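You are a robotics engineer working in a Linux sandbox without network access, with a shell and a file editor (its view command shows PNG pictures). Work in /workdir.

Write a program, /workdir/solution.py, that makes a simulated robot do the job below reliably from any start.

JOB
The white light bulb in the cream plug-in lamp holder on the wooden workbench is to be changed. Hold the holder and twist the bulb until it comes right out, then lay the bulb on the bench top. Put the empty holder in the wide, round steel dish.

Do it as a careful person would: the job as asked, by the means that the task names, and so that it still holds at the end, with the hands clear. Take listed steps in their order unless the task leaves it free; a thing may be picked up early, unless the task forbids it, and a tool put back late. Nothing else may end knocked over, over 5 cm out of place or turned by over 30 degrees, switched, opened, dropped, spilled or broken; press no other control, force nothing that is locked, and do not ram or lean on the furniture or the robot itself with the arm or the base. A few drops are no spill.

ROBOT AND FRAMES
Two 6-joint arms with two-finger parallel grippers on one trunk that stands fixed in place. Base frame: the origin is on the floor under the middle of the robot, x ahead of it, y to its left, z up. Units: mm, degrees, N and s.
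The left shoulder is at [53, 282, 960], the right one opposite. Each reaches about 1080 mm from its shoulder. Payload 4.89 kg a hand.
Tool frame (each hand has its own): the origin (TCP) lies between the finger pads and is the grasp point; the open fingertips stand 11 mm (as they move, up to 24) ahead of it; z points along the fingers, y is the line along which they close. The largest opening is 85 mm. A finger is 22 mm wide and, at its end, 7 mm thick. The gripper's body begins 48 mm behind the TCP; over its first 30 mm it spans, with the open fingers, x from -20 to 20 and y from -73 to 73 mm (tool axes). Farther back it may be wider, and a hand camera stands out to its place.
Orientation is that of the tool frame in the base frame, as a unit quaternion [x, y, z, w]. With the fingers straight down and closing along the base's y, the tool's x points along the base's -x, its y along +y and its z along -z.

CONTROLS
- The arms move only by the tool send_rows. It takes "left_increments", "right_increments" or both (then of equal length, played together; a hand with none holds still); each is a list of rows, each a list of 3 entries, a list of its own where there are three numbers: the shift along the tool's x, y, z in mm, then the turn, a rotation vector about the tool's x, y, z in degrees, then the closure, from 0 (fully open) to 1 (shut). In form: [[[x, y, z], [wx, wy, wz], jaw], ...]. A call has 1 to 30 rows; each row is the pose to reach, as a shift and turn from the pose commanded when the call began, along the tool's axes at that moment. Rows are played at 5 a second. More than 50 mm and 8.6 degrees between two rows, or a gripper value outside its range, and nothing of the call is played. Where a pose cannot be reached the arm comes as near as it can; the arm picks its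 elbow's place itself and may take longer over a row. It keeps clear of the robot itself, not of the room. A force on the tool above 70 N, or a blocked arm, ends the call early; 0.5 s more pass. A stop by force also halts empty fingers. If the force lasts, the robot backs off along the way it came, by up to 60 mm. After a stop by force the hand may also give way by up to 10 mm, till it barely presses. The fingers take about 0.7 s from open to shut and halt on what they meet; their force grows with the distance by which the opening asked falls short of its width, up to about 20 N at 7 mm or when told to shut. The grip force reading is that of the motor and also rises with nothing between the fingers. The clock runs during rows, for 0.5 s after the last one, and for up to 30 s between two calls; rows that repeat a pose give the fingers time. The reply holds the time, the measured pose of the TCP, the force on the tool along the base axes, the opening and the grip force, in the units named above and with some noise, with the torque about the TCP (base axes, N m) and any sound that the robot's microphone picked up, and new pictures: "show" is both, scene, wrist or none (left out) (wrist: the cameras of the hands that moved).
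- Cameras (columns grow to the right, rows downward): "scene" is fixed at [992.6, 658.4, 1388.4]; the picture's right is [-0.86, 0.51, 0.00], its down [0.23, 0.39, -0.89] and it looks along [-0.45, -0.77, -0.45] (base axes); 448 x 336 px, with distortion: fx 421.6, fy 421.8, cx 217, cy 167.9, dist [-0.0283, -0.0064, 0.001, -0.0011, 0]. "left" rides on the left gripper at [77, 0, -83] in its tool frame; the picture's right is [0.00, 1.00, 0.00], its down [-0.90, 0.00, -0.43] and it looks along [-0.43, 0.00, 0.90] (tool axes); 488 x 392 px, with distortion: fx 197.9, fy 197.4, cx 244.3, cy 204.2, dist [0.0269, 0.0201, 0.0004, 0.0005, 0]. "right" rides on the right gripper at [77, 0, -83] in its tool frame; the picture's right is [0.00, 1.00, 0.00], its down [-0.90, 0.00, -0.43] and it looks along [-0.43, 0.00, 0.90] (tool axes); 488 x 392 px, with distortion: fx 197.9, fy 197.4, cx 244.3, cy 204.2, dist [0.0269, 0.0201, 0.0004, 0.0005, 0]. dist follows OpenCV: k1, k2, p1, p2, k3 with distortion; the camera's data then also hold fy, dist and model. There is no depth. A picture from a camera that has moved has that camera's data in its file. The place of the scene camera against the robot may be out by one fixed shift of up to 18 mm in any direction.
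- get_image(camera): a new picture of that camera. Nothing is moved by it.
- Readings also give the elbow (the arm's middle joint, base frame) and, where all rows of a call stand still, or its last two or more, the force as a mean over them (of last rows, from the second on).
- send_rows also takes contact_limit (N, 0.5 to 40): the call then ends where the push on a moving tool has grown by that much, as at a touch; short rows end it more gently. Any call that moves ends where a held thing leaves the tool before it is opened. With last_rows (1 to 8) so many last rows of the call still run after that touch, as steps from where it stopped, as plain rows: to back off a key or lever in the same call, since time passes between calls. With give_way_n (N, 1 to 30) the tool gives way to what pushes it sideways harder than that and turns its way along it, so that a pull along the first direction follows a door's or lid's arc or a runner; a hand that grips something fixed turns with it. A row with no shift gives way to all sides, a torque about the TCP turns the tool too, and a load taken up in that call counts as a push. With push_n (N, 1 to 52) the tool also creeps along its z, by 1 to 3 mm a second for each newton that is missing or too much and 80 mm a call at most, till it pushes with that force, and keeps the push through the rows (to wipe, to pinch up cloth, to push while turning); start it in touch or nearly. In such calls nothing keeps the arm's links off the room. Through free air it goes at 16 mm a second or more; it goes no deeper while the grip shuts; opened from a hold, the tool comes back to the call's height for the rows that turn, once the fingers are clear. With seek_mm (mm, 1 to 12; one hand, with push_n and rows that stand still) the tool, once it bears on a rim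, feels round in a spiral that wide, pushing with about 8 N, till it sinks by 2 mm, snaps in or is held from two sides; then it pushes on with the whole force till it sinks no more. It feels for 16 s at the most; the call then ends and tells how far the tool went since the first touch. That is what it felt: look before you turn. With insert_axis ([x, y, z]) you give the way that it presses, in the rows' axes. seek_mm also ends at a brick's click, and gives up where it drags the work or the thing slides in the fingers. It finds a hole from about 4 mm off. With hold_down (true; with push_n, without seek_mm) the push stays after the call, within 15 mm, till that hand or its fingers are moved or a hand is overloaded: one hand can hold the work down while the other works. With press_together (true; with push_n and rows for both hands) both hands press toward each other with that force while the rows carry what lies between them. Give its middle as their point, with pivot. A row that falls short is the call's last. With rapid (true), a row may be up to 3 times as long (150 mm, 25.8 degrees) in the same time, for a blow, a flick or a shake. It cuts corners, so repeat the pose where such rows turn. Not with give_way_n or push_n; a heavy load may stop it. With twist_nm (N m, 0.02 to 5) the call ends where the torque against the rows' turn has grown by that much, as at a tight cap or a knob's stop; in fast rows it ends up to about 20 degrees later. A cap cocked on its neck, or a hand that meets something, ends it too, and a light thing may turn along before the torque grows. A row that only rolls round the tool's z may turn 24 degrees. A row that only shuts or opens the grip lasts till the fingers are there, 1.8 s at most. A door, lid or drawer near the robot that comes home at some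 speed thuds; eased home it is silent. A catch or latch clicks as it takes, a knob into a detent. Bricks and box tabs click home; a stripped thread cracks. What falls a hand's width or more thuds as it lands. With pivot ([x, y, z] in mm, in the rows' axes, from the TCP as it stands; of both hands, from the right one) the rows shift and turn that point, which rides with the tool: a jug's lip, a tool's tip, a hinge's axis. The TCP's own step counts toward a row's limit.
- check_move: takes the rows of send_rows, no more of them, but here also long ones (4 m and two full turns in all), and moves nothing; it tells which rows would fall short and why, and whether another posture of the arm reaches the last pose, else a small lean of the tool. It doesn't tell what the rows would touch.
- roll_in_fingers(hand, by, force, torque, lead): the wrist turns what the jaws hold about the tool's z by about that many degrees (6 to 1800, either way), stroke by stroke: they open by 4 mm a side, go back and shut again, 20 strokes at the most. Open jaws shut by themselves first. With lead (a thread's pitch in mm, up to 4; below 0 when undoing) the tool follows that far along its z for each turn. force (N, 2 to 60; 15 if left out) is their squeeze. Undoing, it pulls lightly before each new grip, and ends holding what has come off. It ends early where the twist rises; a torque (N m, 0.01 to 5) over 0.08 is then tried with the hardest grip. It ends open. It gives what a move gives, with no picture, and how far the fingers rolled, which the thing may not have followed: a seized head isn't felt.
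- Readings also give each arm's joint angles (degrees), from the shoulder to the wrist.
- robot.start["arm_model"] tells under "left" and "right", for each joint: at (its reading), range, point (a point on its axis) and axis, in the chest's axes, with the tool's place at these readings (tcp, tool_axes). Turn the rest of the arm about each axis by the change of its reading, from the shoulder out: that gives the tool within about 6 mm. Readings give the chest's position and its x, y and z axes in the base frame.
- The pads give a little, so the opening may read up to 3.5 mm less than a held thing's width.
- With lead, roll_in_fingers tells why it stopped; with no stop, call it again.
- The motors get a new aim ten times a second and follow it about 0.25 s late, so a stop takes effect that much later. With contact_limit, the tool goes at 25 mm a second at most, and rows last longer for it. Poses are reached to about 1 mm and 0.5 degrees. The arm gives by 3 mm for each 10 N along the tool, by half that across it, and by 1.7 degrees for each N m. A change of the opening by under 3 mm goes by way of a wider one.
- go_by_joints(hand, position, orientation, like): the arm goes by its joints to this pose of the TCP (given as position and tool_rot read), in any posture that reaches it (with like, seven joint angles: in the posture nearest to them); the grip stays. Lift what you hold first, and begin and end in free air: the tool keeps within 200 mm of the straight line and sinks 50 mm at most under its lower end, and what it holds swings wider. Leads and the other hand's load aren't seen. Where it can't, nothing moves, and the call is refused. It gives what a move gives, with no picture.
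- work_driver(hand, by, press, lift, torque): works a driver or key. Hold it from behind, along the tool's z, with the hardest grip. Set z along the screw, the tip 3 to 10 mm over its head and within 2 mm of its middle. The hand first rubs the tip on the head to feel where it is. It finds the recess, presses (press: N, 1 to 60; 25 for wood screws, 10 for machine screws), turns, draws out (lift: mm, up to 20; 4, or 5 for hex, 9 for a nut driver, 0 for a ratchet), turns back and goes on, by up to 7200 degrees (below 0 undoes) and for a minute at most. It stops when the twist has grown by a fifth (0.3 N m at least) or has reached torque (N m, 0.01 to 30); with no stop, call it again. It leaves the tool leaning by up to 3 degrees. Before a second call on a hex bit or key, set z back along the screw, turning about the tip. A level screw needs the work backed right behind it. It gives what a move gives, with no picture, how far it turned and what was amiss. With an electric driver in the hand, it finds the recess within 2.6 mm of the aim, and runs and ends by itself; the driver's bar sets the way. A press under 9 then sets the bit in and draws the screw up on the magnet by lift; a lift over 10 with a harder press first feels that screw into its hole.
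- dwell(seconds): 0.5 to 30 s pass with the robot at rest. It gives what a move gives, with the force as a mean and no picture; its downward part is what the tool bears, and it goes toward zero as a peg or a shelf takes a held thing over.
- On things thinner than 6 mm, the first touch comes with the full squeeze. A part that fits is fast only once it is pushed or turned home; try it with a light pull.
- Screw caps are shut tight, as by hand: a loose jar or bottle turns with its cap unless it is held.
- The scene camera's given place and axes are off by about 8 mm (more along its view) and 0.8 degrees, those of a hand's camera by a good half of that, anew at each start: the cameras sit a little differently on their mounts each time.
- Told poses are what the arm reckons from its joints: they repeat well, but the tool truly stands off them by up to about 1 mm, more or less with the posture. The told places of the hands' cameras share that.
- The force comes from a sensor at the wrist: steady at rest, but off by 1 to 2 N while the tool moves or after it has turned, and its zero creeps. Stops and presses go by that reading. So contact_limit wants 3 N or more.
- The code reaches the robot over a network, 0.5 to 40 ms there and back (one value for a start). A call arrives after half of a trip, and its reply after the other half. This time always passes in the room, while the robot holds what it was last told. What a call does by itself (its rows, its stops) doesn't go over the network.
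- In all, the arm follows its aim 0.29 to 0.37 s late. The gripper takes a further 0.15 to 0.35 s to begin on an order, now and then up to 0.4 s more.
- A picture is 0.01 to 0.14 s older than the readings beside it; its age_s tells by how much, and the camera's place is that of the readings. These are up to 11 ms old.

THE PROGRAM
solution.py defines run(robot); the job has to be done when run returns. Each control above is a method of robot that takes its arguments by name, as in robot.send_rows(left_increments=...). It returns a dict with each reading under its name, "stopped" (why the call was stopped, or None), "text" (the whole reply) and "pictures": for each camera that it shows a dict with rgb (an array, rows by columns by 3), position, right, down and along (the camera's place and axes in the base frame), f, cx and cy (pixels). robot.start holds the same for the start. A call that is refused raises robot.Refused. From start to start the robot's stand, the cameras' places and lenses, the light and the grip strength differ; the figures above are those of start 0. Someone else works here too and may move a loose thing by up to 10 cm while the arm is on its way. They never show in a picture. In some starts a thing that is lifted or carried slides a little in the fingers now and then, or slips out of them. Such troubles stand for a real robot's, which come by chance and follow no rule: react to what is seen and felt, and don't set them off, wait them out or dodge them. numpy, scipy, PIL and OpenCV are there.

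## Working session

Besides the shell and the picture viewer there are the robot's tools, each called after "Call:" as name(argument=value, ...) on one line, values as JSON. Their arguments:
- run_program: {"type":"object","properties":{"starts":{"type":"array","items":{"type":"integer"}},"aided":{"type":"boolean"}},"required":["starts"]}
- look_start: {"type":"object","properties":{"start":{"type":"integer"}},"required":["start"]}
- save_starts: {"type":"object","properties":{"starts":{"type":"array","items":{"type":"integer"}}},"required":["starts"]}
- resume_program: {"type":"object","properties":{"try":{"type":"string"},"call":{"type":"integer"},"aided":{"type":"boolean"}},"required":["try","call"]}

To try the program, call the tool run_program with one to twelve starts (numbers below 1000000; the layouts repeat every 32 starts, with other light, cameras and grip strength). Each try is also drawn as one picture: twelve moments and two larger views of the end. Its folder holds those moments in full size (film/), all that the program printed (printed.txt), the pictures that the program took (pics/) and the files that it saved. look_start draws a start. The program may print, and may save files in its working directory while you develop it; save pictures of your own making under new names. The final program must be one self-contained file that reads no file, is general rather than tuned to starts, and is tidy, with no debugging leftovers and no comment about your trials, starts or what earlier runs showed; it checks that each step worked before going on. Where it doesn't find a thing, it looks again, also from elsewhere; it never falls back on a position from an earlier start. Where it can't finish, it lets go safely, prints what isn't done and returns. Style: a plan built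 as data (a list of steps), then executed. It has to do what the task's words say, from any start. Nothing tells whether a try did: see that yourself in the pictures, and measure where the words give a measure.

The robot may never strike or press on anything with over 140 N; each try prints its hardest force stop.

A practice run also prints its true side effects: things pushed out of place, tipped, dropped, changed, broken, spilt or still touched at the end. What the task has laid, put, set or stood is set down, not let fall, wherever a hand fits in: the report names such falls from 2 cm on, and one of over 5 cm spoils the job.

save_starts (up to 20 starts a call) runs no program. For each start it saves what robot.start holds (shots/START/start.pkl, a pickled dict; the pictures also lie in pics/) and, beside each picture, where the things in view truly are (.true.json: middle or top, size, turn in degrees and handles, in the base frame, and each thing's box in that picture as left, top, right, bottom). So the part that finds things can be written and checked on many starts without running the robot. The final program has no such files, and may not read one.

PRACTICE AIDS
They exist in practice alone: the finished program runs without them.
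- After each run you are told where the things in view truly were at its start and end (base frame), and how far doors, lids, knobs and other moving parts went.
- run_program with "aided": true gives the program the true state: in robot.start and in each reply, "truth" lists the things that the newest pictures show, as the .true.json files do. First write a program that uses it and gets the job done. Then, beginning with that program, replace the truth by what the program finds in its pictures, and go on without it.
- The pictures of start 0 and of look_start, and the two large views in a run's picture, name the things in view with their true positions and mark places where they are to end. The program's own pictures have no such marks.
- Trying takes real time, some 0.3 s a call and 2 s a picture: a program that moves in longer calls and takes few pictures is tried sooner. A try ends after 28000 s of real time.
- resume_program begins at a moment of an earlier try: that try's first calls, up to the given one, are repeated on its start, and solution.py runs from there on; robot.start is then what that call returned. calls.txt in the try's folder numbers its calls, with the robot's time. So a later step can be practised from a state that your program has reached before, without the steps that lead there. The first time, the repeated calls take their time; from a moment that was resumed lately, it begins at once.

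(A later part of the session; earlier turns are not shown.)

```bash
        sight = good_sight(thing.middle()[None])
        thing = refine(thing, [view for view, good in zip(views, sight) if good], 4.0, 6.0,
                       resting_on(bench.height), rounds=10, tries=150)
        thing.match += colour_bonus(sight, thing.origin[None], thing.axis[None])[0]
        fitted.append(thing)
    return distinct(fitted, keep)


'''+s[j:]
open(p,'w').write(s)
E
cat > src/f_rig.py <<'E'
# ---------------------------------------------------------------- moving

class Rig:
    """The robot and what it knows of its surroundings. It moves only where there is room."""

    ROWS_PER_CALL, DEGREES_PER_ROW = 25, 5.5
    DETOURS = ((0, 0), (12, 0), (25, 0), (45, 0), (80, 0), (130, 0), (80, 70), (200, 120))  # up, toward the robot

    def __init__(self, robot):
        self.robot = robot
        self.readings = dict(robot.start)
        self.chest = np.array(robot.start["chest position"])
        self.arms = {hand: Arm(robot.start["arm_model"][hand], self.chest) for hand in HANDS}
        self.camera_shift = {hand: np.zeros(3) for hand in HANDS}
        self.closure = dict.fromkeys(HANDS, 0.0)
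        self.bench = None
        self.held = {}          # hand: the thing in it, in its tool frame
        self.lying = {}         # shape: the thing, for what is known to lie on the bench
        self.last_seen = {}     # shape: where to look for it first

    # readings

    def pose(self, hand):
        return (np.array(self.readings[hand + "_position"], float),
                Rotation.from_quat(self.readings[hand + "_tool_rot"]).as_matrix())

    def joints(self, hand):
        return np.array(self.readings[hand + "_joint angles"], float)[Arm.JOINTS]

    def opening(self, hand):
        return min(self.readings[hand + "_gripper_width"], FULL_OPENING)

    def hand_with(self, shape):
        return next((hand for hand, thing in self.held.items() if thing.shape is shape), None)

    def load(self, hand):
        """The thing in a hand, in the base frame."""
        return self.held[hand].carried(*self.pose(hand))

    def tool(self, hand, loaded=True):
        """A hand as it is now, as balls in its tool frame."""
        load = [self.held[hand].balls()] if loaded and hand in self.held else []
        return np.vstack([hand_balls(self.opening(hand)), *load])

    def body(self, hand, loaded=True):
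        links = self.arms[hand].forward(self.joints(hand)[None])[2][0]
        return np.vstack([place_balls(self.tool(hand, loaded), *self.pose(hand)), links])

    def call(self, control, **arguments):
        """Use one of the robot's controls, and make sure afterwards that nothing held is gone."""
        try:
            reply = getattr(self.robot, control)(**arguments)
        except self.robot.Refused as refusal:
            raise Trouble(f"{control} was refused: {refusal}") from None
        self.readings.update(reply)
        stop = reply.get("stopped") or ""
        for hand in list(self.held):
            if self.opening(hand) < 3 or ("left the tool" in stop and hand + "_increments" in arguments):
                thing = self.let_go(hand)
                raise Trouble(f"the {thing.shape.name} is gone from the {hand} hand")
        return reply

    def let_go(self, hand):
        """Note that a hand no longer holds its thing."""
        thing = self.load(hand)
        del self.held[hand]
        self.last_seen[thing.shape] = thing.middle()
        return thing

    def look(self, hand, at_load=False):
        picture = self.call("get_image", camera=hand)["pictures"][hand]
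        return View(picture, self.pose(hand)[1] @ self.camera_shift[hand],
                    np.vstack([self.body(each, not at_load) for each in HANDS]))

    # room

    def clear_of_things(self, balls, ignore=None):
        things = [thing.balls() for shape, thing in self.lying.items() if shape is not ignore]
        return gap(balls, np.vstack(things)) if things else np.full(len(balls), np.inf)

    def hindrance(self, hand, position, axes, tool, height=Bench.CLUTTER, partner=None, apart=15.0, ignore=None):
        """What speaks against rows of poses; infinite where they are out of reach or too tight.

        height: the least room over the bench top; apart: the least room to the partner's balls,
        which are those of the other arm as it stands unless others are given.
        """
        q, spare = self.arms[hand].solve(position, axes)
        cost = unless(spare > 0) + 0.6 * np.maximum(14 - spare, 0)
        rows = np.flatnonzero(spare > 0)
        if len(rows):
            balls = self.arms[hand].body(q[rows], tool)
            partner = self.body(OTHER[hand]) if partner is None else partner[rows]
            cost[rows] += unless((gap(balls, partner) > apart) & (self.clear_of_things(balls, ignore) > min(height, 12)))
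            if self.bench:
                cost[rows] += unless(self.bench.over_top(balls) > height) + 0.25 * self.bench.in_clutter(balls)
        return cost

    def bodies(self, hand, position, axes, tool):
        return self.arms[hand].body(self.arms[hand].solve(position, axes)[0], tool)

    # moves

    def follow(self, hand, positions, axes, **limits):
        """Play rows of poses. Tells whether a touch that was asked for ended them early."""
        for first in range(0, len(positions), self.ROWS_PER_CALL):
            part = slice(first, first + self.ROWS_PER_CALL)
            here, facing = self.pose(hand)
            turns = Rotation.from_matrix(facing.T @ axes[part]).as_rotvec(degrees=True)
            rows = [[shift.tolist(), rotation.tolist(), self.closure[hand]]
                    for shift, rotation in zip((positions[part] - here) @ facing, turns)]
            stop = self.call("send_rows", **{hand + "_increments": rows + rows[-1:]}, **limits)["stopped"]
            if stop and limits and "as was asked" in stop:
                return True
            if stop:
                raise Trouble(f"the {hand} hand was stopped: {stop}")
            here, facing = self.pose(hand)
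            if norm(here - positions[part][-1]) > 8 or degrees_apart(facing, axes[part][-1]) > 5:
                raise Trouble(f"the {hand} hand did not get where it was sent")
        return False

    def leg(self, hand, start, end, step):
        """Poses along a straight line, turning the way that the joints can follow."""
        arm = self.arms[hand]
        first, last = (arm.solve(position[None], axes[None])[0] for position, axes in (start, end))
        last[:, 5] -= 360 * np.round((last[:, 5] - first[:, 5]) / 360) * (degrees_apart(start[1], end[1]) < 10)
        t = np.linspace(0, 1, 200)
        positions, axes = start[0] + col(t) * (end[0] - start[0]), arm.forward(first + col(t) * (last - first))[1]
        rows = np.maximum(norm(np.diff(positions, axis=0)) / step,
                          degrees_apart(axes[:-1], axes[1:]) / self.DEGREES_PER_ROW).cumsum()
        chosen = 1 + np.searchsorted(rows, np.linspace(0, rows[-1], int(rows[-1]) + 2)[1:])
        return positions[chosen], axes[chosen]

    def travel(self, hand, position, axes):
        """Go through free air: straight if there is room, else up, across and down, as low as will do."""
        arm, tool, (here, facing) = self.arms[hand], self.tool(hand), self.pose(hand)
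        step, height = (18.0, Bench.CLUTTER - 3) if hand in self.held else (30.0, Bench.CLUTTER + 10)
        partner = self.body(OTHER[hand])
        q, spare = arm.solve(np.array([here, position]), np.array([facing, axes]))
        least_spare, apart = min(spare[0], 0) - 1, min(gap(arm.body(q, tool), partner).min() - 3, 15)
        top = max(here[2], position[2])
        for corners in [[here, position]] + [[np.array([x - back, y, top + up]) for x, y, _ in (here, position)]
                                             for up, back in self.DETOURS]:
            stops = [(here, facing), (corners[0], facing), (corners[1], axes), (position, axes)]
            legs = [self.leg(hand, start, end, step) for start, end in zip(stops, stops[1:])]
            across = self.bodies(hand, np.vstack([corners[0], legs[1][0]]), np.vstack([facing[None], legs[1][1]]), tool)
            if self.clear_of_things(across).min() < 8 or (self.bench and self.bench.over_top(across).min() < height):
                continue
            positions, turns = (np.concatenate(parts) for parts in zip(*legs))
            q, spare = arm.solve(positions, turns)
            if spare.min() > least_spare and np.abs(np.diff(q, axis=0)).max() < 25 \
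                    and gap(arm.body(q, tool), partner).min() > apart:
                self.follow(hand, positions, turns)
                return
        raise Trouble(f"there is no free way for the {hand} hand")

    def feel(self, hand, position, axes=None, force=6.0, step=5.0):
        """Go slowly and straight. Tells whether the hand touched something on the way."""
        start = self.pose(hand)
        end = (position, start[1] if axes is None else axes)
        return self.follow(hand, *self.leg(hand, start, end, step), contact_limit=force)

    def back_off(self, hand, distance):
        position, axes = self.pose(hand)
        return self.feel(hand, position - axes[:, 2] * distance, force=8.0)

    def set_fingers(self, hand, opening):
        """Open the fingers so far; 0 shuts them with full force. Tells where they halt."""
        self.closure[hand] = float(np.clip(1 - opening / FULL_OPENING, 0, 1))
        self.call("send_rows", **{hand + "_increments": [[[0, 0, 0], [0, 0, 0], self.closure[hand]]] * 3})
        return self.opening(hand)


E
cat > src/g_job.py <<'E'
# ---------------------------------------------------------------- choosing poses

def presenting(held, origin, axis, roll):
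    """Tool poses that hold a thing at these places, from above but rolled about its axis."""
    axes = frame(axis, apply(turn(axis, roll), -UP)) @ frame(held.axis, np.array([0.0, 0.0, 1.0])).T
    return origin - apply(axes, held.origin), axes


def width_at(shape, s):
    return 2 * float(shape.radius(s))


def ready_opening(shape, s):
    """How far to open for a grip at this place on a shape's axis."""
    return min(width_at(shape, s) + (25 if shape is BULB else 20), FULL_OPENING)


def plan_view(rig, hands, point, distance, azimuth):
    """A hand and pose for looking down on a point, which then shows clear of the fingers."""
    aside, dip = grid(range(-60, 61, 15), (100, 90, 80, 70, 60))
    axes = pointing(azimuth + aside, dip)
    position = point - apply(axes, CAMERA_AT + distance * heading(180, 78))
    cost = 0.3 * np.abs(aside) + np.abs(dip - 92)
    options = [(total.min(), hand, total.argmin()) for hand in hands
               for total in [cost + rig.hindrance(hand, position, axes, rig.tool(hand), height=60.0, apart=30.0)
                             + 25 * (hand in rig.held) - 0.05 * SIDE[hand] * point[1]]]
    total, hand, i = min(options)
    return (hand, position[i], axes[i]) if np.isfinite(total) else None


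def plan_grasp(rig, hand, thing):
    """The pose from which a hand best picks a thing up, or None."""
    shape = thing.shape
    azimuth, dip, side, depth = grid(range(0, 360, 12), (89, 85, *range(81, 29, -4)), (-1, 1), (0, 4, 7, 10, 13, 16))
    along = heading(azimuth, -dip)
    axes = frame(along, col(side) * (UP if shape is BULB else thing.axis))
    position = thing.at(shape.grip) - along * col(depth)
    cost = 1.5 * depth + 0.05 * degrees_apart(pointing(0, 90), axes)
    if shape is BULB or abs(thing.axis[2]) > 0.7:
        cost += 0.4 * (90 - dip)
    else:
        lean = np.degrees(np.arcsin(along @ thing.axis))
        cost += 0.5 * np.abs(slope_of(axes[..., 1])) + 0.4 * np.abs(lean - (3 if shape is LAMP else 12)) \
            + 25 * (side < 0) + unless((lean > -8) & (lean < 35))
    ready, shut = hand_balls(ready_opening(shape, shape.grip)), hand_balls(width_at(shape, shape.grip))
    height = 2.5 + max(thing.underside() - rig.bench.height, 0)

    def surcharge(rows):
        p, a = position[rows], axes[rows]
        return (rig.hindrance(hand, p, a, np.vstack([ready, shut]), height, ignore=shape) / 4
                + rig.hindrance(hand, p - along[rows] * 110, a, ready, height=5.0, ignore=shape)
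                + rig.hindrance(hand, p + UP * 40, a, shut, height, ignore=shape)
                + unless(gap(place_balls(ready, p, a), thing.balls()) > 3))

    i = cheapest(cost, surcharge)
    return None if i is None else (position[i], axes[i])


def facing_globe(lamp):
    """The tool pose that takes the globe along the lamp's axis, camera uppermost."""
    return lamp.at(GLOBE_AT), frame(-lamp.axis, UP)


def plan_twisting(rig, hand):
    """A pose in which to hold the lamp, low over bare wood, so that the other hand can roll round it."""
    bench, held, turner = rig.bench, rig.held[hand], OTHER[hand]
    x, y, z, swing, slope, roll = grid(range(640, 1041, 25), range(-350, 351, 25), (70, 80, 95, 115),
                                       (0, 12, 24, 36), (24, 30, 38), (0, 20, 40))
    lamp = Thing(LAMP, np.column_stack([x, y, bench.height + z]), heading(-SIDE[hand] * (90 + swing), slope))
    position, axes = presenting(held, lamp.origin, lamp.axis, SIDE[hand] * roll)
    globe, facing = facing_globe(lamp)
    cost = 0.5 * (globe[:, 2] - bench.height) + 0.1 * np.abs(roll - 20) + 0.03 * norm(position - rig.pose(hand)[0]) \
        - 0.3 * np.minimum(bench.room(globe), 70) - 0.3 * np.minimum(bench.inward(globe), 110) \
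        + unless(bench.inward(globe) > 50) + unless(rig.arms[turner].solve(globe, facing)[1] > 5)

    def surcharge(rows):
        holding = rig.bodies(hand, position[rows], axes[rows], rig.tool(hand, loaded=False))
        return (rig.hindrance(hand, position[rows], axes[rows], rig.tool(hand))
                + rig.hindrance(turner, globe[rows], facing[rows], ROLLING_HAND, partner=holding, apart=12.0)
                + rig.hindrance(turner, lamp.at(GLOBE_AT + 60)[rows], facing[rows], hand_balls(85), partner=holding))

    i = cheapest(cost, surcharge)
    if i is None:
        raise Trouble("there is no pose in which both hands reach the lamp")
    return position[i], axes[i]


def taking(holder, grip, roll):
    """The tool pose that takes a holder at its free end, leaning away from the hand that has it."""
    square = unit(flat(apply(turn(holder.axis, roll), -UP), holder.axis))
    along = unit(square + holder.axis * np.tan(np.radians(-25 if grip == COLLAR_AT else 25)))
    return holder.at(grip) - along * 8, frame(along, holder.axis)


def plan_hand_over(rig, hand, grip):
    """The pose in which a hand offers the holder, and the roll at which the other takes it."""
    bench, held, taker = rig.bench, rig.held[hand], OTHER[hand]
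    x, y, z, swing, roll, spread = grid(range(640, 1001, 25), range(-200, 201, 25), (65, 75, 90, 110, 135),
                                        (-20, 0, 20), (30, 45, 60), (90, 105))
    holder = Thing(HOLDER, np.column_stack([x, y, bench.height + z]), heading(180 + swing))
    position, axes = presenting(held, holder.origin, holder.axis, SIDE[hand] * roll)
    other_roll = SIDE[hand] * (roll - spread)
    goal, facing = taking(holder, grip, other_roll)
    ready = hand_balls(ready_opening(HOLDER, grip))
    cost = 0.5 * z + 0.2 * (np.abs(swing) + np.abs(roll - 45) + spread) + 0.03 * norm(position - rig.pose(hand)[0]) \
        - 0.3 * np.minimum(bench.inward(holder.middle()), 120) + unless(bench.inward(holder.middle()) > 50)

    def surcharge(rows):
        p, a, g, f = position[rows], axes[rows], goal[rows], facing[rows]
        giving = rig.bodies(hand, p, a, hand_balls(rig.opening(hand) + 22))
        return (rig.hindrance(hand, p, a, rig.tool(hand))
                + rig.hindrance(hand, p - a[..., 2] * 60, a, ready, partner=rig.bodies(taker, g, f, ready), apart=4.0)
                + rig.hindrance(taker, g, f, ready, partner=giving, apart=4.0)
                + rig.hindrance(taker, g - f[..., 2] * 70, f, ready, partner=giving))

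    i = cheapest(cost, surcharge)
    if i is None:
        raise Trouble("there is no pose in which the hands can pass the holder")
    return position[i], axes[i], other_roll[i]


def plan_set_down(rig, hand, dish=None):
    """The pose in which a hand's thing rests in the dish or, without one, on bare wood; or None."""
    bench, held = rig.bench, rig.held[hand]
    shape, floor = held.shape, bench.height + (DISH_FLOOR if dish else 0)
    azimuth, dip = grid(range(-180, 180, 10), range(20, 161, 5))
    axes = pointing(azimuth, dip)
    turned = held.carried(np.zeros(3), axes)
    if shape is BULB:       # the globe turns between the pads once the cap has touched
        tilt, lowest = slope_of(turned.axis) - shape.rests[0][1], turned.middle()[:, 2] - GLOBE_RADIUS
        usable = (tilt > -25) & (tilt < 30)
    else:
        tilt = np.min([np.abs(slope_of(turned.axis) - slope) for _, slope in shape.rests], 0)
        lowest, usable = turned.underside(), tilt < 14
    if dish:
        spots = dish.origin[:2] + np.column_stack(grid((-8, 0, 8), (-8, 0, 8)))
    else:
        spots = bench.PLACES[::4, ::4][bench.distance[::4, ::4] > 40]
    spot, k = (index.astype(int) for index in grid(range(len(spots)), np.flatnonzero(usable)))
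    position = np.column_stack([spots[spot] - turned.middle()[k, :2], floor - lowest[k]])
    axes, laid = axes[k], held.carried(position, axes[k])
    cost = 0.6 * np.abs(tilt[k]) + 0.05 * degrees_apart(rig.pose(hand)[1], axes)
    if dish:
        cost += 0.6 * norm(spots[spot] - dish.origin[:2])
    else:
        room = np.min([bench.room(laid.at(s)) - r for s, r in shape.profile], 0)
        cost += 0.03 * norm(position - rig.pose(hand)[0]) - 0.6 * np.minimum(room, 45) + unless(room > 8)
    open_hand = hand_balls(min(rig.opening(hand) + 18, FULL_OPENING))

    def surcharge(rows):
        p, a = position[rows], axes[rows]
        return (rig.hindrance(hand, p, a, open_hand, height=floor - bench.height + 1, ignore=DISH if dish else None)
                + rig.hindrance(hand, p + UP * 60, a, rig.tool(hand), height=5.0)
                + (unless(gap(place_balls(open_hand, p, a), dish.balls()) > 3) if dish else 0))

    i = cheapest(cost, surcharge)
    return None if i is None else (position[i], axes[i])


# ---------------------------------------------------------------- doing the job

class Job(Rig):
    """The skills that the plan is made of. Each checks its result and raises Trouble if it fails."""

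    OUTLINE_FITS = 0.3      # the least match of edges alone for a thing seen from close by
    SURVEYS = (((880, 70), (920, 300)), ((760, 160), (980, 160)), ((820, 480), (960, 420)))     # x, and y outward

    def __init__(self, robot):
        super().__init__(robot)
        self.hints = {}
        self.bulb_out = self.bulb_laid = self.holder_in_dish = self.hands_clear = False

    # looking

    def overview(self, hand, places, azimuth=0.0):
        """Pictures from high above these places, with the poses and openings they were taken at."""
        shots = []
        level = self.bench.height if self.bench else self.chest[2] - 80
        for x, y in places:
            view = plan_view(self, [hand], np.array([x, SIDE[hand] * y, level]), 370.0, azimuth)
            if view:
                self.travel(*view)
                shots.append((self.look(hand), *self.pose(hand), self.opening(hand)))
        return shots

    def survey(self):
        """Calibrate the hand cameras, measure the bench and note where lamp and dish seem to be."""
        pairs = []
        for hand in HANDS:
            self.camera_shift[hand] = np.zeros(3)
            shots = self.overview(hand, self.SURVEYS[0])
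            if len(shots) < 2:
                raise Trouble(f"the {hand} hand cannot look over the bench")
            self.camera_shift[hand] = camera_shift(shots)
            for view, _, axes, _ in shots:
                view.position += axes @ self.camera_shift[hand]
            pairs.append([shot[0] for shot in shots])
        self.bench = Bench(pairs)
        for shape in (LAMP, DISH):
            self.hints[shape] = search(shape, sum(pairs, []), self.bench)
        for dish in self.hints[DISH][:1]:
            self.lying[DISH] = dish

    def close_look(self, point):
        """Two pictures of a place from near by and from different sides."""
        views, point = [], np.array([*point[:2], self.bench.height + 20])
        free = [hand for hand in HANDS if hand not in self.held]
        for azimuth in (-35, 35):
            view = plan_view(self, free, point, 240.0, azimuth) if free else None
            view = view or plan_view(self, HANDS, point, 240.0, azimuth)
            if view:
                self.travel(*view)
                views.append(self.look(view[0]))
        return views

    def places_to_look(self, shape):
        """Where a thing was last, what the survey hinted at, and then what new overviews suggest."""
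        if shape in self.last_seen:
            yield self.last_seen[shape]
        yield from (thing.middle() for thing in self.hints.pop(shape, [])[:3])
        for places in self.SURVEYS:
            for hand in sorted(HANDS, key=lambda each: each in self.held):
                views = [shot[0] for shot in self.overview(hand, places)]
                self.make_way(hand)
                for thing in search(shape, views, self.bench)[:2] if views else ():
                    if thing.match > shape.sure - 0.15:
                        yield thing.middle()

    def find(self, shape):
        for place in self.places_to_look(shape):
            views = self.close_look(place)
            for thing in search(shape, views, self.bench, place)[:1] if views else ():
                if thing.match > shape.sure:
                    self.lying[shape], self.last_seen[shape] = thing, thing.middle()
                    return thing
        raise Trouble(f"the {shape.name} is nowhere to be seen")

    def still_there(self, thing, hand):
        """A fresh, close measure of a thing that should be lying where it was seen."""
        seen = refine(thing, [self.look(hand)], 5.0, 5.0, resting_on(self.bench.height))
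        if seen.match < self.OUTLINE_FITS:
            raise Trouble(f"the {thing.shape.name} is no longer where it was seen")
        self.lying[thing.shape], self.last_seen[thing.shape] = seen, seen.middle()
        return seen

    def measure_load(self, hand, cameras):
        """See how a thing sits in a hand now, as it may slide there. Tells how far it has shifted."""
        views = [self.look(camera, at_load=True) for camera in cameras]
        before, pose = self.load(hand), self.pose(hand)
        fits = [refine(before, views, mm, degrees, between_pads(before, *pose)) for mm, degrees in ((3, 4), (8, 14))]
        seen = max(fits, key=lambda thing: thing.match)
        if seen.match < self.OUTLINE_FITS:
            self.put_aside(hand)
            raise Trouble(f"the {before.shape.name} did not look right in the {hand} hand")
        self.held[hand] = seen.seen_from(*pose)
        return seen.shift_from(before)

    # handling

    def make_way(self, hand):
        """Take a hand to its own side: high up if it is empty, else low and still over the bench."""
        position, axes = self.pose(hand)
        if hand not in self.held:
            self.closure[hand] = 0.0
            return self.travel(hand, np.array([680.0, SIDE[hand] * 400.0, self.bench.height + 300]), pointing(0, 90))
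        x, y, z = grid(range(-90, 91, 30), range(200, 451, 25), range(60, 161, 10))
        goals = np.column_stack([position[0] + x, SIDE[hand] * y, self.bench.height + z])
        cost = 0.5 * z - 0.2 * y + 0.1 * np.abs(x) - 0.3 * np.minimum(self.bench.inward(goals), 120)
        i = cheapest(cost, lambda rows: self.hindrance(hand, goals[rows], np.tile(axes, (len(rows), 1, 1)), self.tool(hand)))
        if i is not None:
            self.travel(hand, goals[i], axes)

    def close_on(self, hand, thing, grip, position, axes):
        """Go the last stretch to a grip and shut the fingers. On a miss, open and draw back."""
        if self.feel(hand, position, axes) and norm(self.pose(hand)[0] - position) > 6:
            self.back_off(hand, 40)
            raise Trouble(f"the {hand} hand met something on its way to the {thing.shape.name}")
        if not -6 < self.set_fingers(hand, 0) - width_at(thing.shape, grip) < 9:
            self.set_fingers(hand, ready_opening(thing.shape, grip))
            self.back_off(hand, 40)
            raise Trouble(f"the {hand} hand did not get hold of the {thing.shape.name}")

    def pick_up(self, thing, hands):
        """Pick a thing up with the first of these hands that reaches it. Tells whether one did."""
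        shape = thing.shape
        for hand in hands:
            if plan_grasp(self, hand, thing) is None and OTHER[hand] not in self.held:
                self.make_way(OTHER[hand])
            if plan_grasp(self, hand, thing):
                break
        else:
            return False
        self.closure[hand] = 1 - ready_opening(shape, shape.grip) / FULL_OPENING
        position, axes = plan_grasp(self, hand, thing)
        for distance in (110, 45):
            if distance > 100:
                self.travel(hand, position - axes[:, 2] * distance, axes)
            elif self.feel(hand, position - axes[:, 2] * distance, axes):
                raise Trouble(f"the {hand} hand met something over the {shape.name}")
            seen = self.still_there(thing, hand)
            if seen.shift_from(thing) > 12:
                raise Trouble(f"the {shape.name} has shifted")
            position = position + seen.at(shape.grip) - thing.at(shape.grip)
            axes = axes if shape is BULB else frame(axes[:, 2], seen.axis * np.sign(seen.axis @ axes[:, 0]))
            thing = seen
        self.close_on(hand, thing, shape.grip, position, axes)
        self.held[hand] = self.lying.pop(shape).seen_from(*self.pose(hand))
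        self.follow(hand, *self.leg(hand, self.pose(hand), (self.pose(hand)[0] + UP * 36, self.pose(hand)[1]), 9.0))
        self.measure_load(hand, [hand])
        return True

    def lower(self, hand, position):
        """Lower a held thing till it is borne. Tells how far above the expected pose that was."""
        self.feel(hand, position + UP * 30)
        self.feel(hand, position - UP * 10, force=4.0, step=2.5)
        for _ in range(4):
            if self.held[hand].shape is BULB and self.pose(hand)[0][2] > position[2] + 3:
                self.feel(hand, position - UP * 2, force=8.0, step=2.5)
        return self.pose(hand)[0][2] - position[2]

    def release(self, hand):
        thing = self.lying[self.held[hand].shape] = self.let_go(hand)
        self.set_fingers(hand, self.opening(hand) + 18)
        position, axes = self.pose(hand)
        self.feel(hand, position + unit(UP - axes[:, 2]) * 55, force=8.0)
        return thing

    def put_aside(self, hand):
        """Set down whatever a hand holds, on bare wood if there is some in reach, else where it is."""
        pose = plan_set_down(self, hand)
        if pose:
            self.travel(hand, pose[0] + UP * 60, pose[1])
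        position = self.pose(hand)[0]
        self.feel(hand, np.array([*position[:2], self.bench.height + 15]), force=4.0, step=3.0)
        self.release(hand)

    def hand_over(self, giver):
        """Pass the holder to the other hand."""
        taker = OTHER[giver]
        self.make_way(taker)
        for _ in range(3):
            held = self.held[giver]
            grip = COLLAR_AT if norm(held.at(COLLAR_AT)) > norm(held.at(PLUG_AT)) else PLUG_AT
            *pose, roll = plan_hand_over(self, giver, grip)
            self.travel(giver, *pose)
            if self.measure_load(giver, [giver]) < 5:
                break
        position, axes = taking(self.load(giver), grip, roll)
        self.closure[taker] = 1 - ready_opening(HOLDER, grip) / FULL_OPENING
        self.travel(taker, position - axes[:, 2] * 70, axes)
        self.measure_load(giver, HANDS)
        holder = self.load(giver)
        self.close_on(taker, holder, grip, *taking(holder, grip, roll))
        self.let_go(giver)
        self.held[taker] = holder.seen_from(*self.pose(taker))
        self.set_fingers(giver, self.opening(giver) + 22)
        self.back_off(giver, 60)
        self.make_way(giver)

    # the steps of the plan

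    def take_lamp(self):
        lamp = self.find(LAMP)
        if not self.pick_up(lamp, sorted(HANDS, key=lambda hand: -SIDE[hand] * lamp.at(PLUG_AT)[1])):
            raise Trouble("neither hand reaches the lamp")

    def twist_bulb_out(self):
        keeper = self.hand_with(LAMP)
        turner = OTHER[keeper]
        self.make_way(turner)
        for _ in range(3):
            self.travel(keeper, *plan_twisting(self, keeper))
            if self.measure_load(keeper, [keeper]) < 5:
                break
        position, axes = facing_globe(self.load(keeper))
        self.travel(turner, position - axes[:, 2] * 60, axes)
        self.measure_load(keeper, HANDS)
        lamp = self.load(keeper)
        self.close_on(turner, lamp, GLOBE_AT, *facing_globe(lamp))
        for _ in range(4):
            self.call("roll_in_fingers", hand=turner, by=-1080, force=20, lead=-THREAD_PITCH)
            if self.set_fingers(turner, 0) < GLOBE_RADIUS:
                break
            gripped = self.pose(turner)
            if not self.back_off(turner, 28):
                break
            self.feel(turner, *gripped)
        holder = Thing(HOLDER, lamp.origin, lamp.axis)
        if self.opening(turner) > GLOBE_RADIUS and dot(self.pose(turner)[0] - lamp.at(GLOBE_AT), lamp.axis) > 22:
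            self.bulb_out = True
            self.held[keeper] = holder.seen_from(*self.pose(keeper))
            self.held[turner] = Thing(BULB, np.array([0.0, 0.0, GLOBE_AT]), np.array([0.0, 0.0, -1.0]))
            self.measure_load(turner, HANDS)
            return
        self.set_fingers(turner, FULL_OPENING)
        self.back_off(turner, 60)
        views = [self.look(hand, at_load=True) for hand in HANDS]
        if refine(Thing(BULB, lamp.at(3), lamp.axis), views, 4.0, 3.0, lambda rows: 0.0).match > self.OUTLINE_FITS:
            raise Trouble("the bulb is still in the holder")
        self.bulb_out, self.last_seen[BULB] = True, lamp.at(GLOBE_AT)
        self.held[keeper] = holder.seen_from(*self.pose(keeper))
        raise Trouble("the bulb is neither in the holder nor in the hand")

    def fetch(self, shape, hands):
        """Find a loose part and pick it up, freeing the other hand for it if need be."""
        for hand in list(self.held):
            self.make_way(hand)
        thing = self.find(shape)
        if self.pick_up(thing, [hand for hand in hands if hand not in self.held]):
            return
        busy = self.hand_with(HOLDER)
        if busy:
            self.hand_over(busy)
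            self.make_way(OTHER[busy])
        if not (busy and self.pick_up(thing, [busy])):
            raise Trouble(f"no hand reaches the {shape.name}")

    def lay_bulb(self):
        if not self.hand_with(BULB):
            self.fetch(BULB, HANDS)
        hand = self.hand_with(BULB)
        self.make_way(OTHER[hand])
        for _ in range(3):
            pose = plan_set_down(self, hand)
            if pose is None:
                raise Trouble("there is no bare place for the bulb in reach")
            self.travel(hand, pose[0] + UP * 60, pose[1])
            if self.measure_load(hand, [hand]) < 8:
                break
        if self.lower(hand, pose[0]) > 8:
            self.bench.mark_taken(self.load(hand).middle())
            raise Trouble("the bulb met something above the bench top")
        self.release(hand)
        bulb = self.find(BULB)
        if bulb.middle()[2] > self.bench.height + GLOBE_RADIUS + 9 or slope_of(bulb.axis) < -10:
            raise Trouble("the bulb is not lying flat on the bench top")
        self.bulb_laid = True

    def put_holder_in_dish(self):
        dish = self.lying.get(DISH) or self.find(DISH)
        if not self.hand_with(HOLDER):
            self.fetch(HOLDER, sorted(HANDS, key=lambda hand: -SIDE[hand] * dish.origin[1]))
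        hand = self.hand_with(HOLDER)
        if SIDE[hand] * dish.origin[1] < 0 and hand in self.held:
            dish = self.find(DISH)
        if plan_set_down(self, hand, dish) is None:
            self.hand_over(hand)
            hand = OTHER[hand]
        for _ in range(4):
            pose = plan_set_down(self, hand, dish)
            if pose is None:
                raise Trouble("the dish is out of reach")
            self.travel(hand, pose[0] + UP * 60, pose[1])
            slid = self.measure_load(hand, [hand])
            aimed_at, dish = self.lying.pop(DISH), None
            dish = self.still_there(aimed_at, hand)
            if slid < 5 and dish.shift_from(aimed_at) < 5:
                break
        if not -9 < self.lower(hand, pose[0]) < 9:
            self.feel(hand, pose[0] + UP * 60, force=10.0)
            del self.lying[DISH]
            raise Trouble("the holder did not come down on the floor of the dish")
        self.release(hand)
        views = self.close_look(dish.origin)
        dish = refine(dish, views, 4.0, 2.0, resting_on(self.bench.height))
        if dish.match < self.OUTLINE_FITS or not any(
                holder.match > HOLDER.sure for holder in search(HOLDER, views, self.bench, dish.origin, 45.0)):
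            raise Trouble("the holder is not seen in the dish")
        self.holder_in_dish = True

    def withdraw(self):
        for hand in HANDS:
            if hand in self.held:
                self.put_aside(hand)
            self.make_way(hand)
        self.hands_clear = True

    def recover(self):
        """After trouble, let things settle and lift the empty hands out of the way."""
        self.call("dwell", seconds=2.0)
        for hand in HANDS:
            if hand not in self.held and self.bench:
                self.make_way(hand)


# ---------------------------------------------------------------- the plan

@dataclass(frozen=True)
class Step:
    goal: str
    act: Callable[[Job], None]
    done: Callable[[Job], bool]


PLAN = [
    Step("look over the bench", Job.survey, lambda job: job.bench is not None),
    Step("take the lamp by its holder", Job.take_lamp, lambda job: job.bulb_out or bool(job.hand_with(LAMP))),
    Step("twist the bulb right out", Job.twist_bulb_out, lambda job: job.bulb_out),
    Step("lay the bulb on the bench top", Job.lay_bulb, lambda job: job.bulb_laid),
    Step("put the holder in the dish", Job.put_holder_in_dish, lambda job: job.holder_in_dish),
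    Step("take the hands clear", Job.withdraw, lambda job: job.hands_clear),
]
MOST_TROUBLES = 12


def attempt(goal, act, job):
    """Do one thing; tells whether it went without trouble."""
    try:
        act(job)
        return True
    except Trouble as trouble:
        print(f"{goal}: {trouble}")
        return False


def run(robot):
    """Always do the first step that is not done, so that a lost thing sends the job back to it."""
    job, troubles = Job(robot), 0
    while troubles < MOST_TROUBLES:
        step = next((step for step in PLAN if not step.done(job)), None)
        if step is None:
            print("Done: the bulb lies on the bench top and the empty holder is in the dish.")
            return
        if not attempt(step.goal, step.act, job):
            troubles += 1
            attempt("recover", Job.recover, job)
    for _ in range(3):
        if job.bench and not job.hands_clear:
            attempt("let go safely", Job.withdraw, job)
    print("Not done: " + "; ".join(step.goal for step in PLAN if not step.done(job)) + ".")
E
python3 - <<'E'
p='/workdir/src/e_bench.py'; s=open(p).read()
s=s.replace('''        self.bare = np.where(shown, ~taken, self.bare)
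        self.distance = ndimage.distance_transform_edt(self.bare) * self.CELL
''','''        self._set_bare(np.where(shown, ~taken, self.bare))

    def mark_taken(self, point):
        self._set_bare(self.bare & (norm(self.PLACES - point[:2]) > 20))

    def _set_bare(self, bare):
        self.bare, self.distance = bare, ndimage.distance_transform_edt(bare) * self.CELL
''')
open(p,'w').write(s)
E
cat > dev/hook.py <<'E'

# ======== development hook
import pickle as _pk, time as _tm, traceback as _tb
np.set_printoptions(precision=1,suppress=True,linewidth=200)
_LOG=[];_TXT=[];_TR={};_J=[None]
_N={'lamp':('plug-in lamp holder',-40.),'holder':('plug-in lamp holder',-40.),'bulb':('light bulb',35.),'dish':('steel parts dish',21.)}
def _p(*a): _TXT.append('%6.1f '%_J[0].readings.get('time_s',0)+' '.join(str(x) for x in a))
def _err(t):
    n,s=_N[t.shape.name]
    e='' if n not in _TR else ' err %s'%(t.at(s)-np.array(_TR[n]['centre']))
    return '%s m=%.2f at %s az %.0f sl %.0f%s'%(t.shape.name,t.match,t.at(s),np.degrees(np.arctan2(t.axis[1],t.axis[0])),slope_of(t.axis),e)
_call=Rig.call
def _c(self,control,**a):
    _J[0]=self
    try: return _call(self,control,**a)
    finally:
        r=self.readings; _J.append(0)
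        for t in r.get('truth') or []: _TR[t['name']]=t
        tag='/'.join(f.name for f in _tb.extract_stack() if f.name in Job.__dict__ or f.name in('travel','feel','back_off','set_fingers'))
        if control=='get_image':
            _LOG.append(dict(tag=tag,cam=a['camera'],pic=r['pictures'][a['camera']],state={k:v for k,v in r.items() if k not in('pictures','text')},held={h:(t.shape.name,t.origin,t.axis) for h,t in self.held.items()},shift=dict(self.camera_shift)))
            _p('#%d PIC'%(len(_J)-1),len(_LOG)-1,tag,a['camera'],[(t['name'][-6:],t['centre'],t.get('tilt')) for t in r.get('truth') or [] if t['name'] in ('plug-in lamp holder','light bulb','steel parts dish')])
        else:
            h='left' if 'left_increments' in a or a.get('hand')=='left' else 'right'; P,R=self.pose(h)
            _p('#%d'%(len(_J)-1),control[:4],tag,h,len(a.get(h+'_increments',[])),P,'z',np.round(R[:,2]*10),'w',r[h+'_gripper_width'],'q',self.joints(h).round(),'F',r.get(h+'_wrist_force'),(r.get('stopped') or '')[:90],r['text'][r['text'].find('sound'):][:80].replace('\n',' ') if 'sound' in r['text'] else '')
Rig.call=_c
_search,_refine,_cs=search,refine,camera_shift
_in=[0]
def search(shape,views,*a,**k):
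    t=_tm.time(); _in[0]=1; F=_search(shape,views,*a,**k); _in[0]=0
    _p('SEARCH %.1fs'%(_tm.time()-t),' | '.join(_err(f) for f in F[:3])); return F
def refine(*a,**k):
    f=_refine(*a,**k)
    if not _in[0]: _p('FIT',_err(f))
    return f
def camera_shift(s):
    x=_cs(s); _p('SHIFT',x); return x
def _timed(n):
    f=globals()[n]
    def g(*a,**k):
        t=_tm.time(); r=f(*a,**k); _p('PLAN',n,'%.1fs'%(_tm.time()-t),None if r is None else r[0]); return r
    globals()[n]=g
for _n in('plan_grasp','plan_twisting','plan_hand_over','plan_set_down'): _timed(_n)
_att=attempt
def attempt(goal,act,job):
    _J[0]=job; _p('STEP',goal,'bench',job.bench and job.bench.height); ok=_att(goal,act,job); _p('OK' if ok else 'TROUBLE'); return ok
_run=run
def run(robot):
    try: _run(robot)
    finally:
        open('full.txt','w').write('\n'.join(_TXT)+'\n'); b=_J[0].bench
        _pk.dump(dict(log=_LOG,start=robot.start,bench=b and (b.height,b.bare)),open('log.pkl','wb'))
E
cat > dev/build.sh <<'E'
#!/bin/bash
# build.sh [dev [extra]]
cd /workdir; cat src/*.py > solution.py
if [ "$1" = dev ]; then cat dev/hook.py >> solution.py; [ -n "$2" ] && cat "$2" >> solution.py; fi
python3 -c "import ast;ast.parse(open('solution.py').read())"; wc -l solution.py
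E
chmod +x dev/build.sh; dev/build.sh dev; python3 -c "
import solution as s, pickle, numpy as np
st=pickle.load(open('shots/0/start.pkl','rb'))
class R: start=st
j=s.Job(R)
for h in s.HANDS:
  for P in j.SURVEYS:
    for x,y in P:
      v=s.plan_view(j,[h],np.array([x,s.SIDE[h]*y,880.]),370.,0); print(h,x,y,v and (v[1],v[2][:,2]*10))
"; rm -rf __pycache__
```

```text
1416 solution.py
left 880 70 (array([ 784.7,   70. , 1142.1]), array([ 3.4,  0. , -9.4]))
left 920 300 (array([ 871.6,  300. , 1154.7]), array([ 1.7,  0. , -9.8]))
left 760 160 (array([ 760.1,  160. , 1158.9]), array([  0.,   0., -10.]))
left 980 160 (array([ 884.7,  160. , 1142.1]), array([ 3.4,  0. , -9.4]))
left 820 480 (array([ 820.1,  480. , 1158.9]), array([  0.,   0., -10.]))
left 960 420 (array([ 864.7,  420. , 1142.1]), array([ 3.4,  0. , -9.4]))
right 880 70 (array([ 784.7,  -70. , 1142.1]), array([ 3.4,  0. , -9.4]))
right 920 300 (array([ 871.6, -300. , 1154.7]), array([ 1.7,  0. , -9.8]))
right 760 160 (array([ 760.1, -160. , 1158.9]), array([  0.,   0., -10.]))
right 980 160 (array([ 884.7, -160. , 1142.1]), array([ 3.4,  0. , -9.4]))
right 820 480 (array([ 820.1, -480. , 1158.9]), array([  0.,   0., -10.]))
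right 960 420 (array([ 864.7, -420. , 1142.1]), array([ 3.4,  0. , -9.4]))
```

Call:
run_program(starts=[12], aided=true)

```text
start 12: the program crashed; ended at 147 s after 47 calls; force stops 0; side effects: lamp holder is still touched; bulb is still touched; picture: runs/010_start12/film.png
truly, at the start (base frame, mm): plug-in lamp holder middle [873.0, 133.0, 901.0], turned 56.0 degrees; steel parts dish middle [830.0, -200.0, 901.0], turned 0.0 degrees; sanding block middle [798.0, 510.0, 895.0], turned -20.0 degrees; order card middle [743.0, -350.0, 880.0], turned -96.0 degrees; pencil middle [723.0, 30.0, 884.0], turned -82.0 degrees
truly, at the end (base frame, mm): plug-in lamp holder middle [847.0, 438.0, 945.0], turned 102.0 degrees; steel parts dish middle [830.0, -200.0, 901.0], turned 0.0 degrees; light bulb middle [798.0, 228.0, 906.0], turned -142.0 degrees; sanding block middle [798.0, 510.0, 895.0], turned -20.0 degrees; bare pine moulding middle [913.0, 350.0, 888.0], turned 90.0 degrees; foam wax pad middle [1018.0, 520.0, 889.0]; pencil middle [723.0, 30.0, 884.0], turned -82.0 degrees; small glazed picture middle [908.0, -10.0, 887.0], turned -86.0 degrees; open wax tin middle [1138.0, 520.0, 895.0], turned 0.0 degrees; vice jaw middle [683.0, 770.0, 950.0], slid to -0.0 (shut 0.0, open 80.0); glue bottle middle [1218.0, 350.0, 967.0], turned -75.0 degrees
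truly, parts that move: left finishing bench drawer slides from 0 (shut) to 385 (open) mm: 0 at the start, 0 to 0 on the way, 0 at the end; right finishing bench drawer slides from 0 (shut) to 385 (open) mm: 0 at the start, 0 to 0 on the way, 0 at the end; glass cleaner trigger turns from 0 (shut) to 20 (open) degrees: -0 at the start, -0 to -0 on the way, -0 at the end; parcel scale tare button slides from 0 (shut) to 2 (open) mm: -0 at the start, -0 to -0 on the way, -0 at the end; vice jaw slides from 0 (shut) to 80 (open) mm: -0 at the start, -0 to -0 on the way, -0 at the end; vice screw bar turns from 0 (shut) to 200 (open) degrees: -0 at the start, -0 to -0 on the way, -0 at the end
Traceback (most recent call last):
  File "solution.py", line 1413, in run
    try: _run(robot)
         ~~~~^^^^^^^
  File "solution.py", line 1358, in run
    if not attempt(step.goal, step.act, job):
           ~~~~~~~^^^^^^^^^^^^^^^^^^^^^^^^^^
  File "solution.py", line 1410, in attempt
    _J[0]=job; _p('STEP',goal,'bench',job.bench and job.bench.height); ok=_att(goal,act,job); _p('OK' if ok else 'TROUBLE'); return ok
                                                                          ~~~~^^^^^^^^^^^^^^
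  File "solution.py", line 1343, in attempt
    act(job)
    ~~~^^^^^
  File "solution.py", line 1267, in lay_bulb
    self.release(hand)
    ~~~~~~~~~~~~^^^^^^
  File "solution.py", line 1156, in release
    thing = self.lying[self.held[hand].shape] = self.let_go(hand)
                       ~~~~~~~~~^^^^^^
KeyError: 'right'
```

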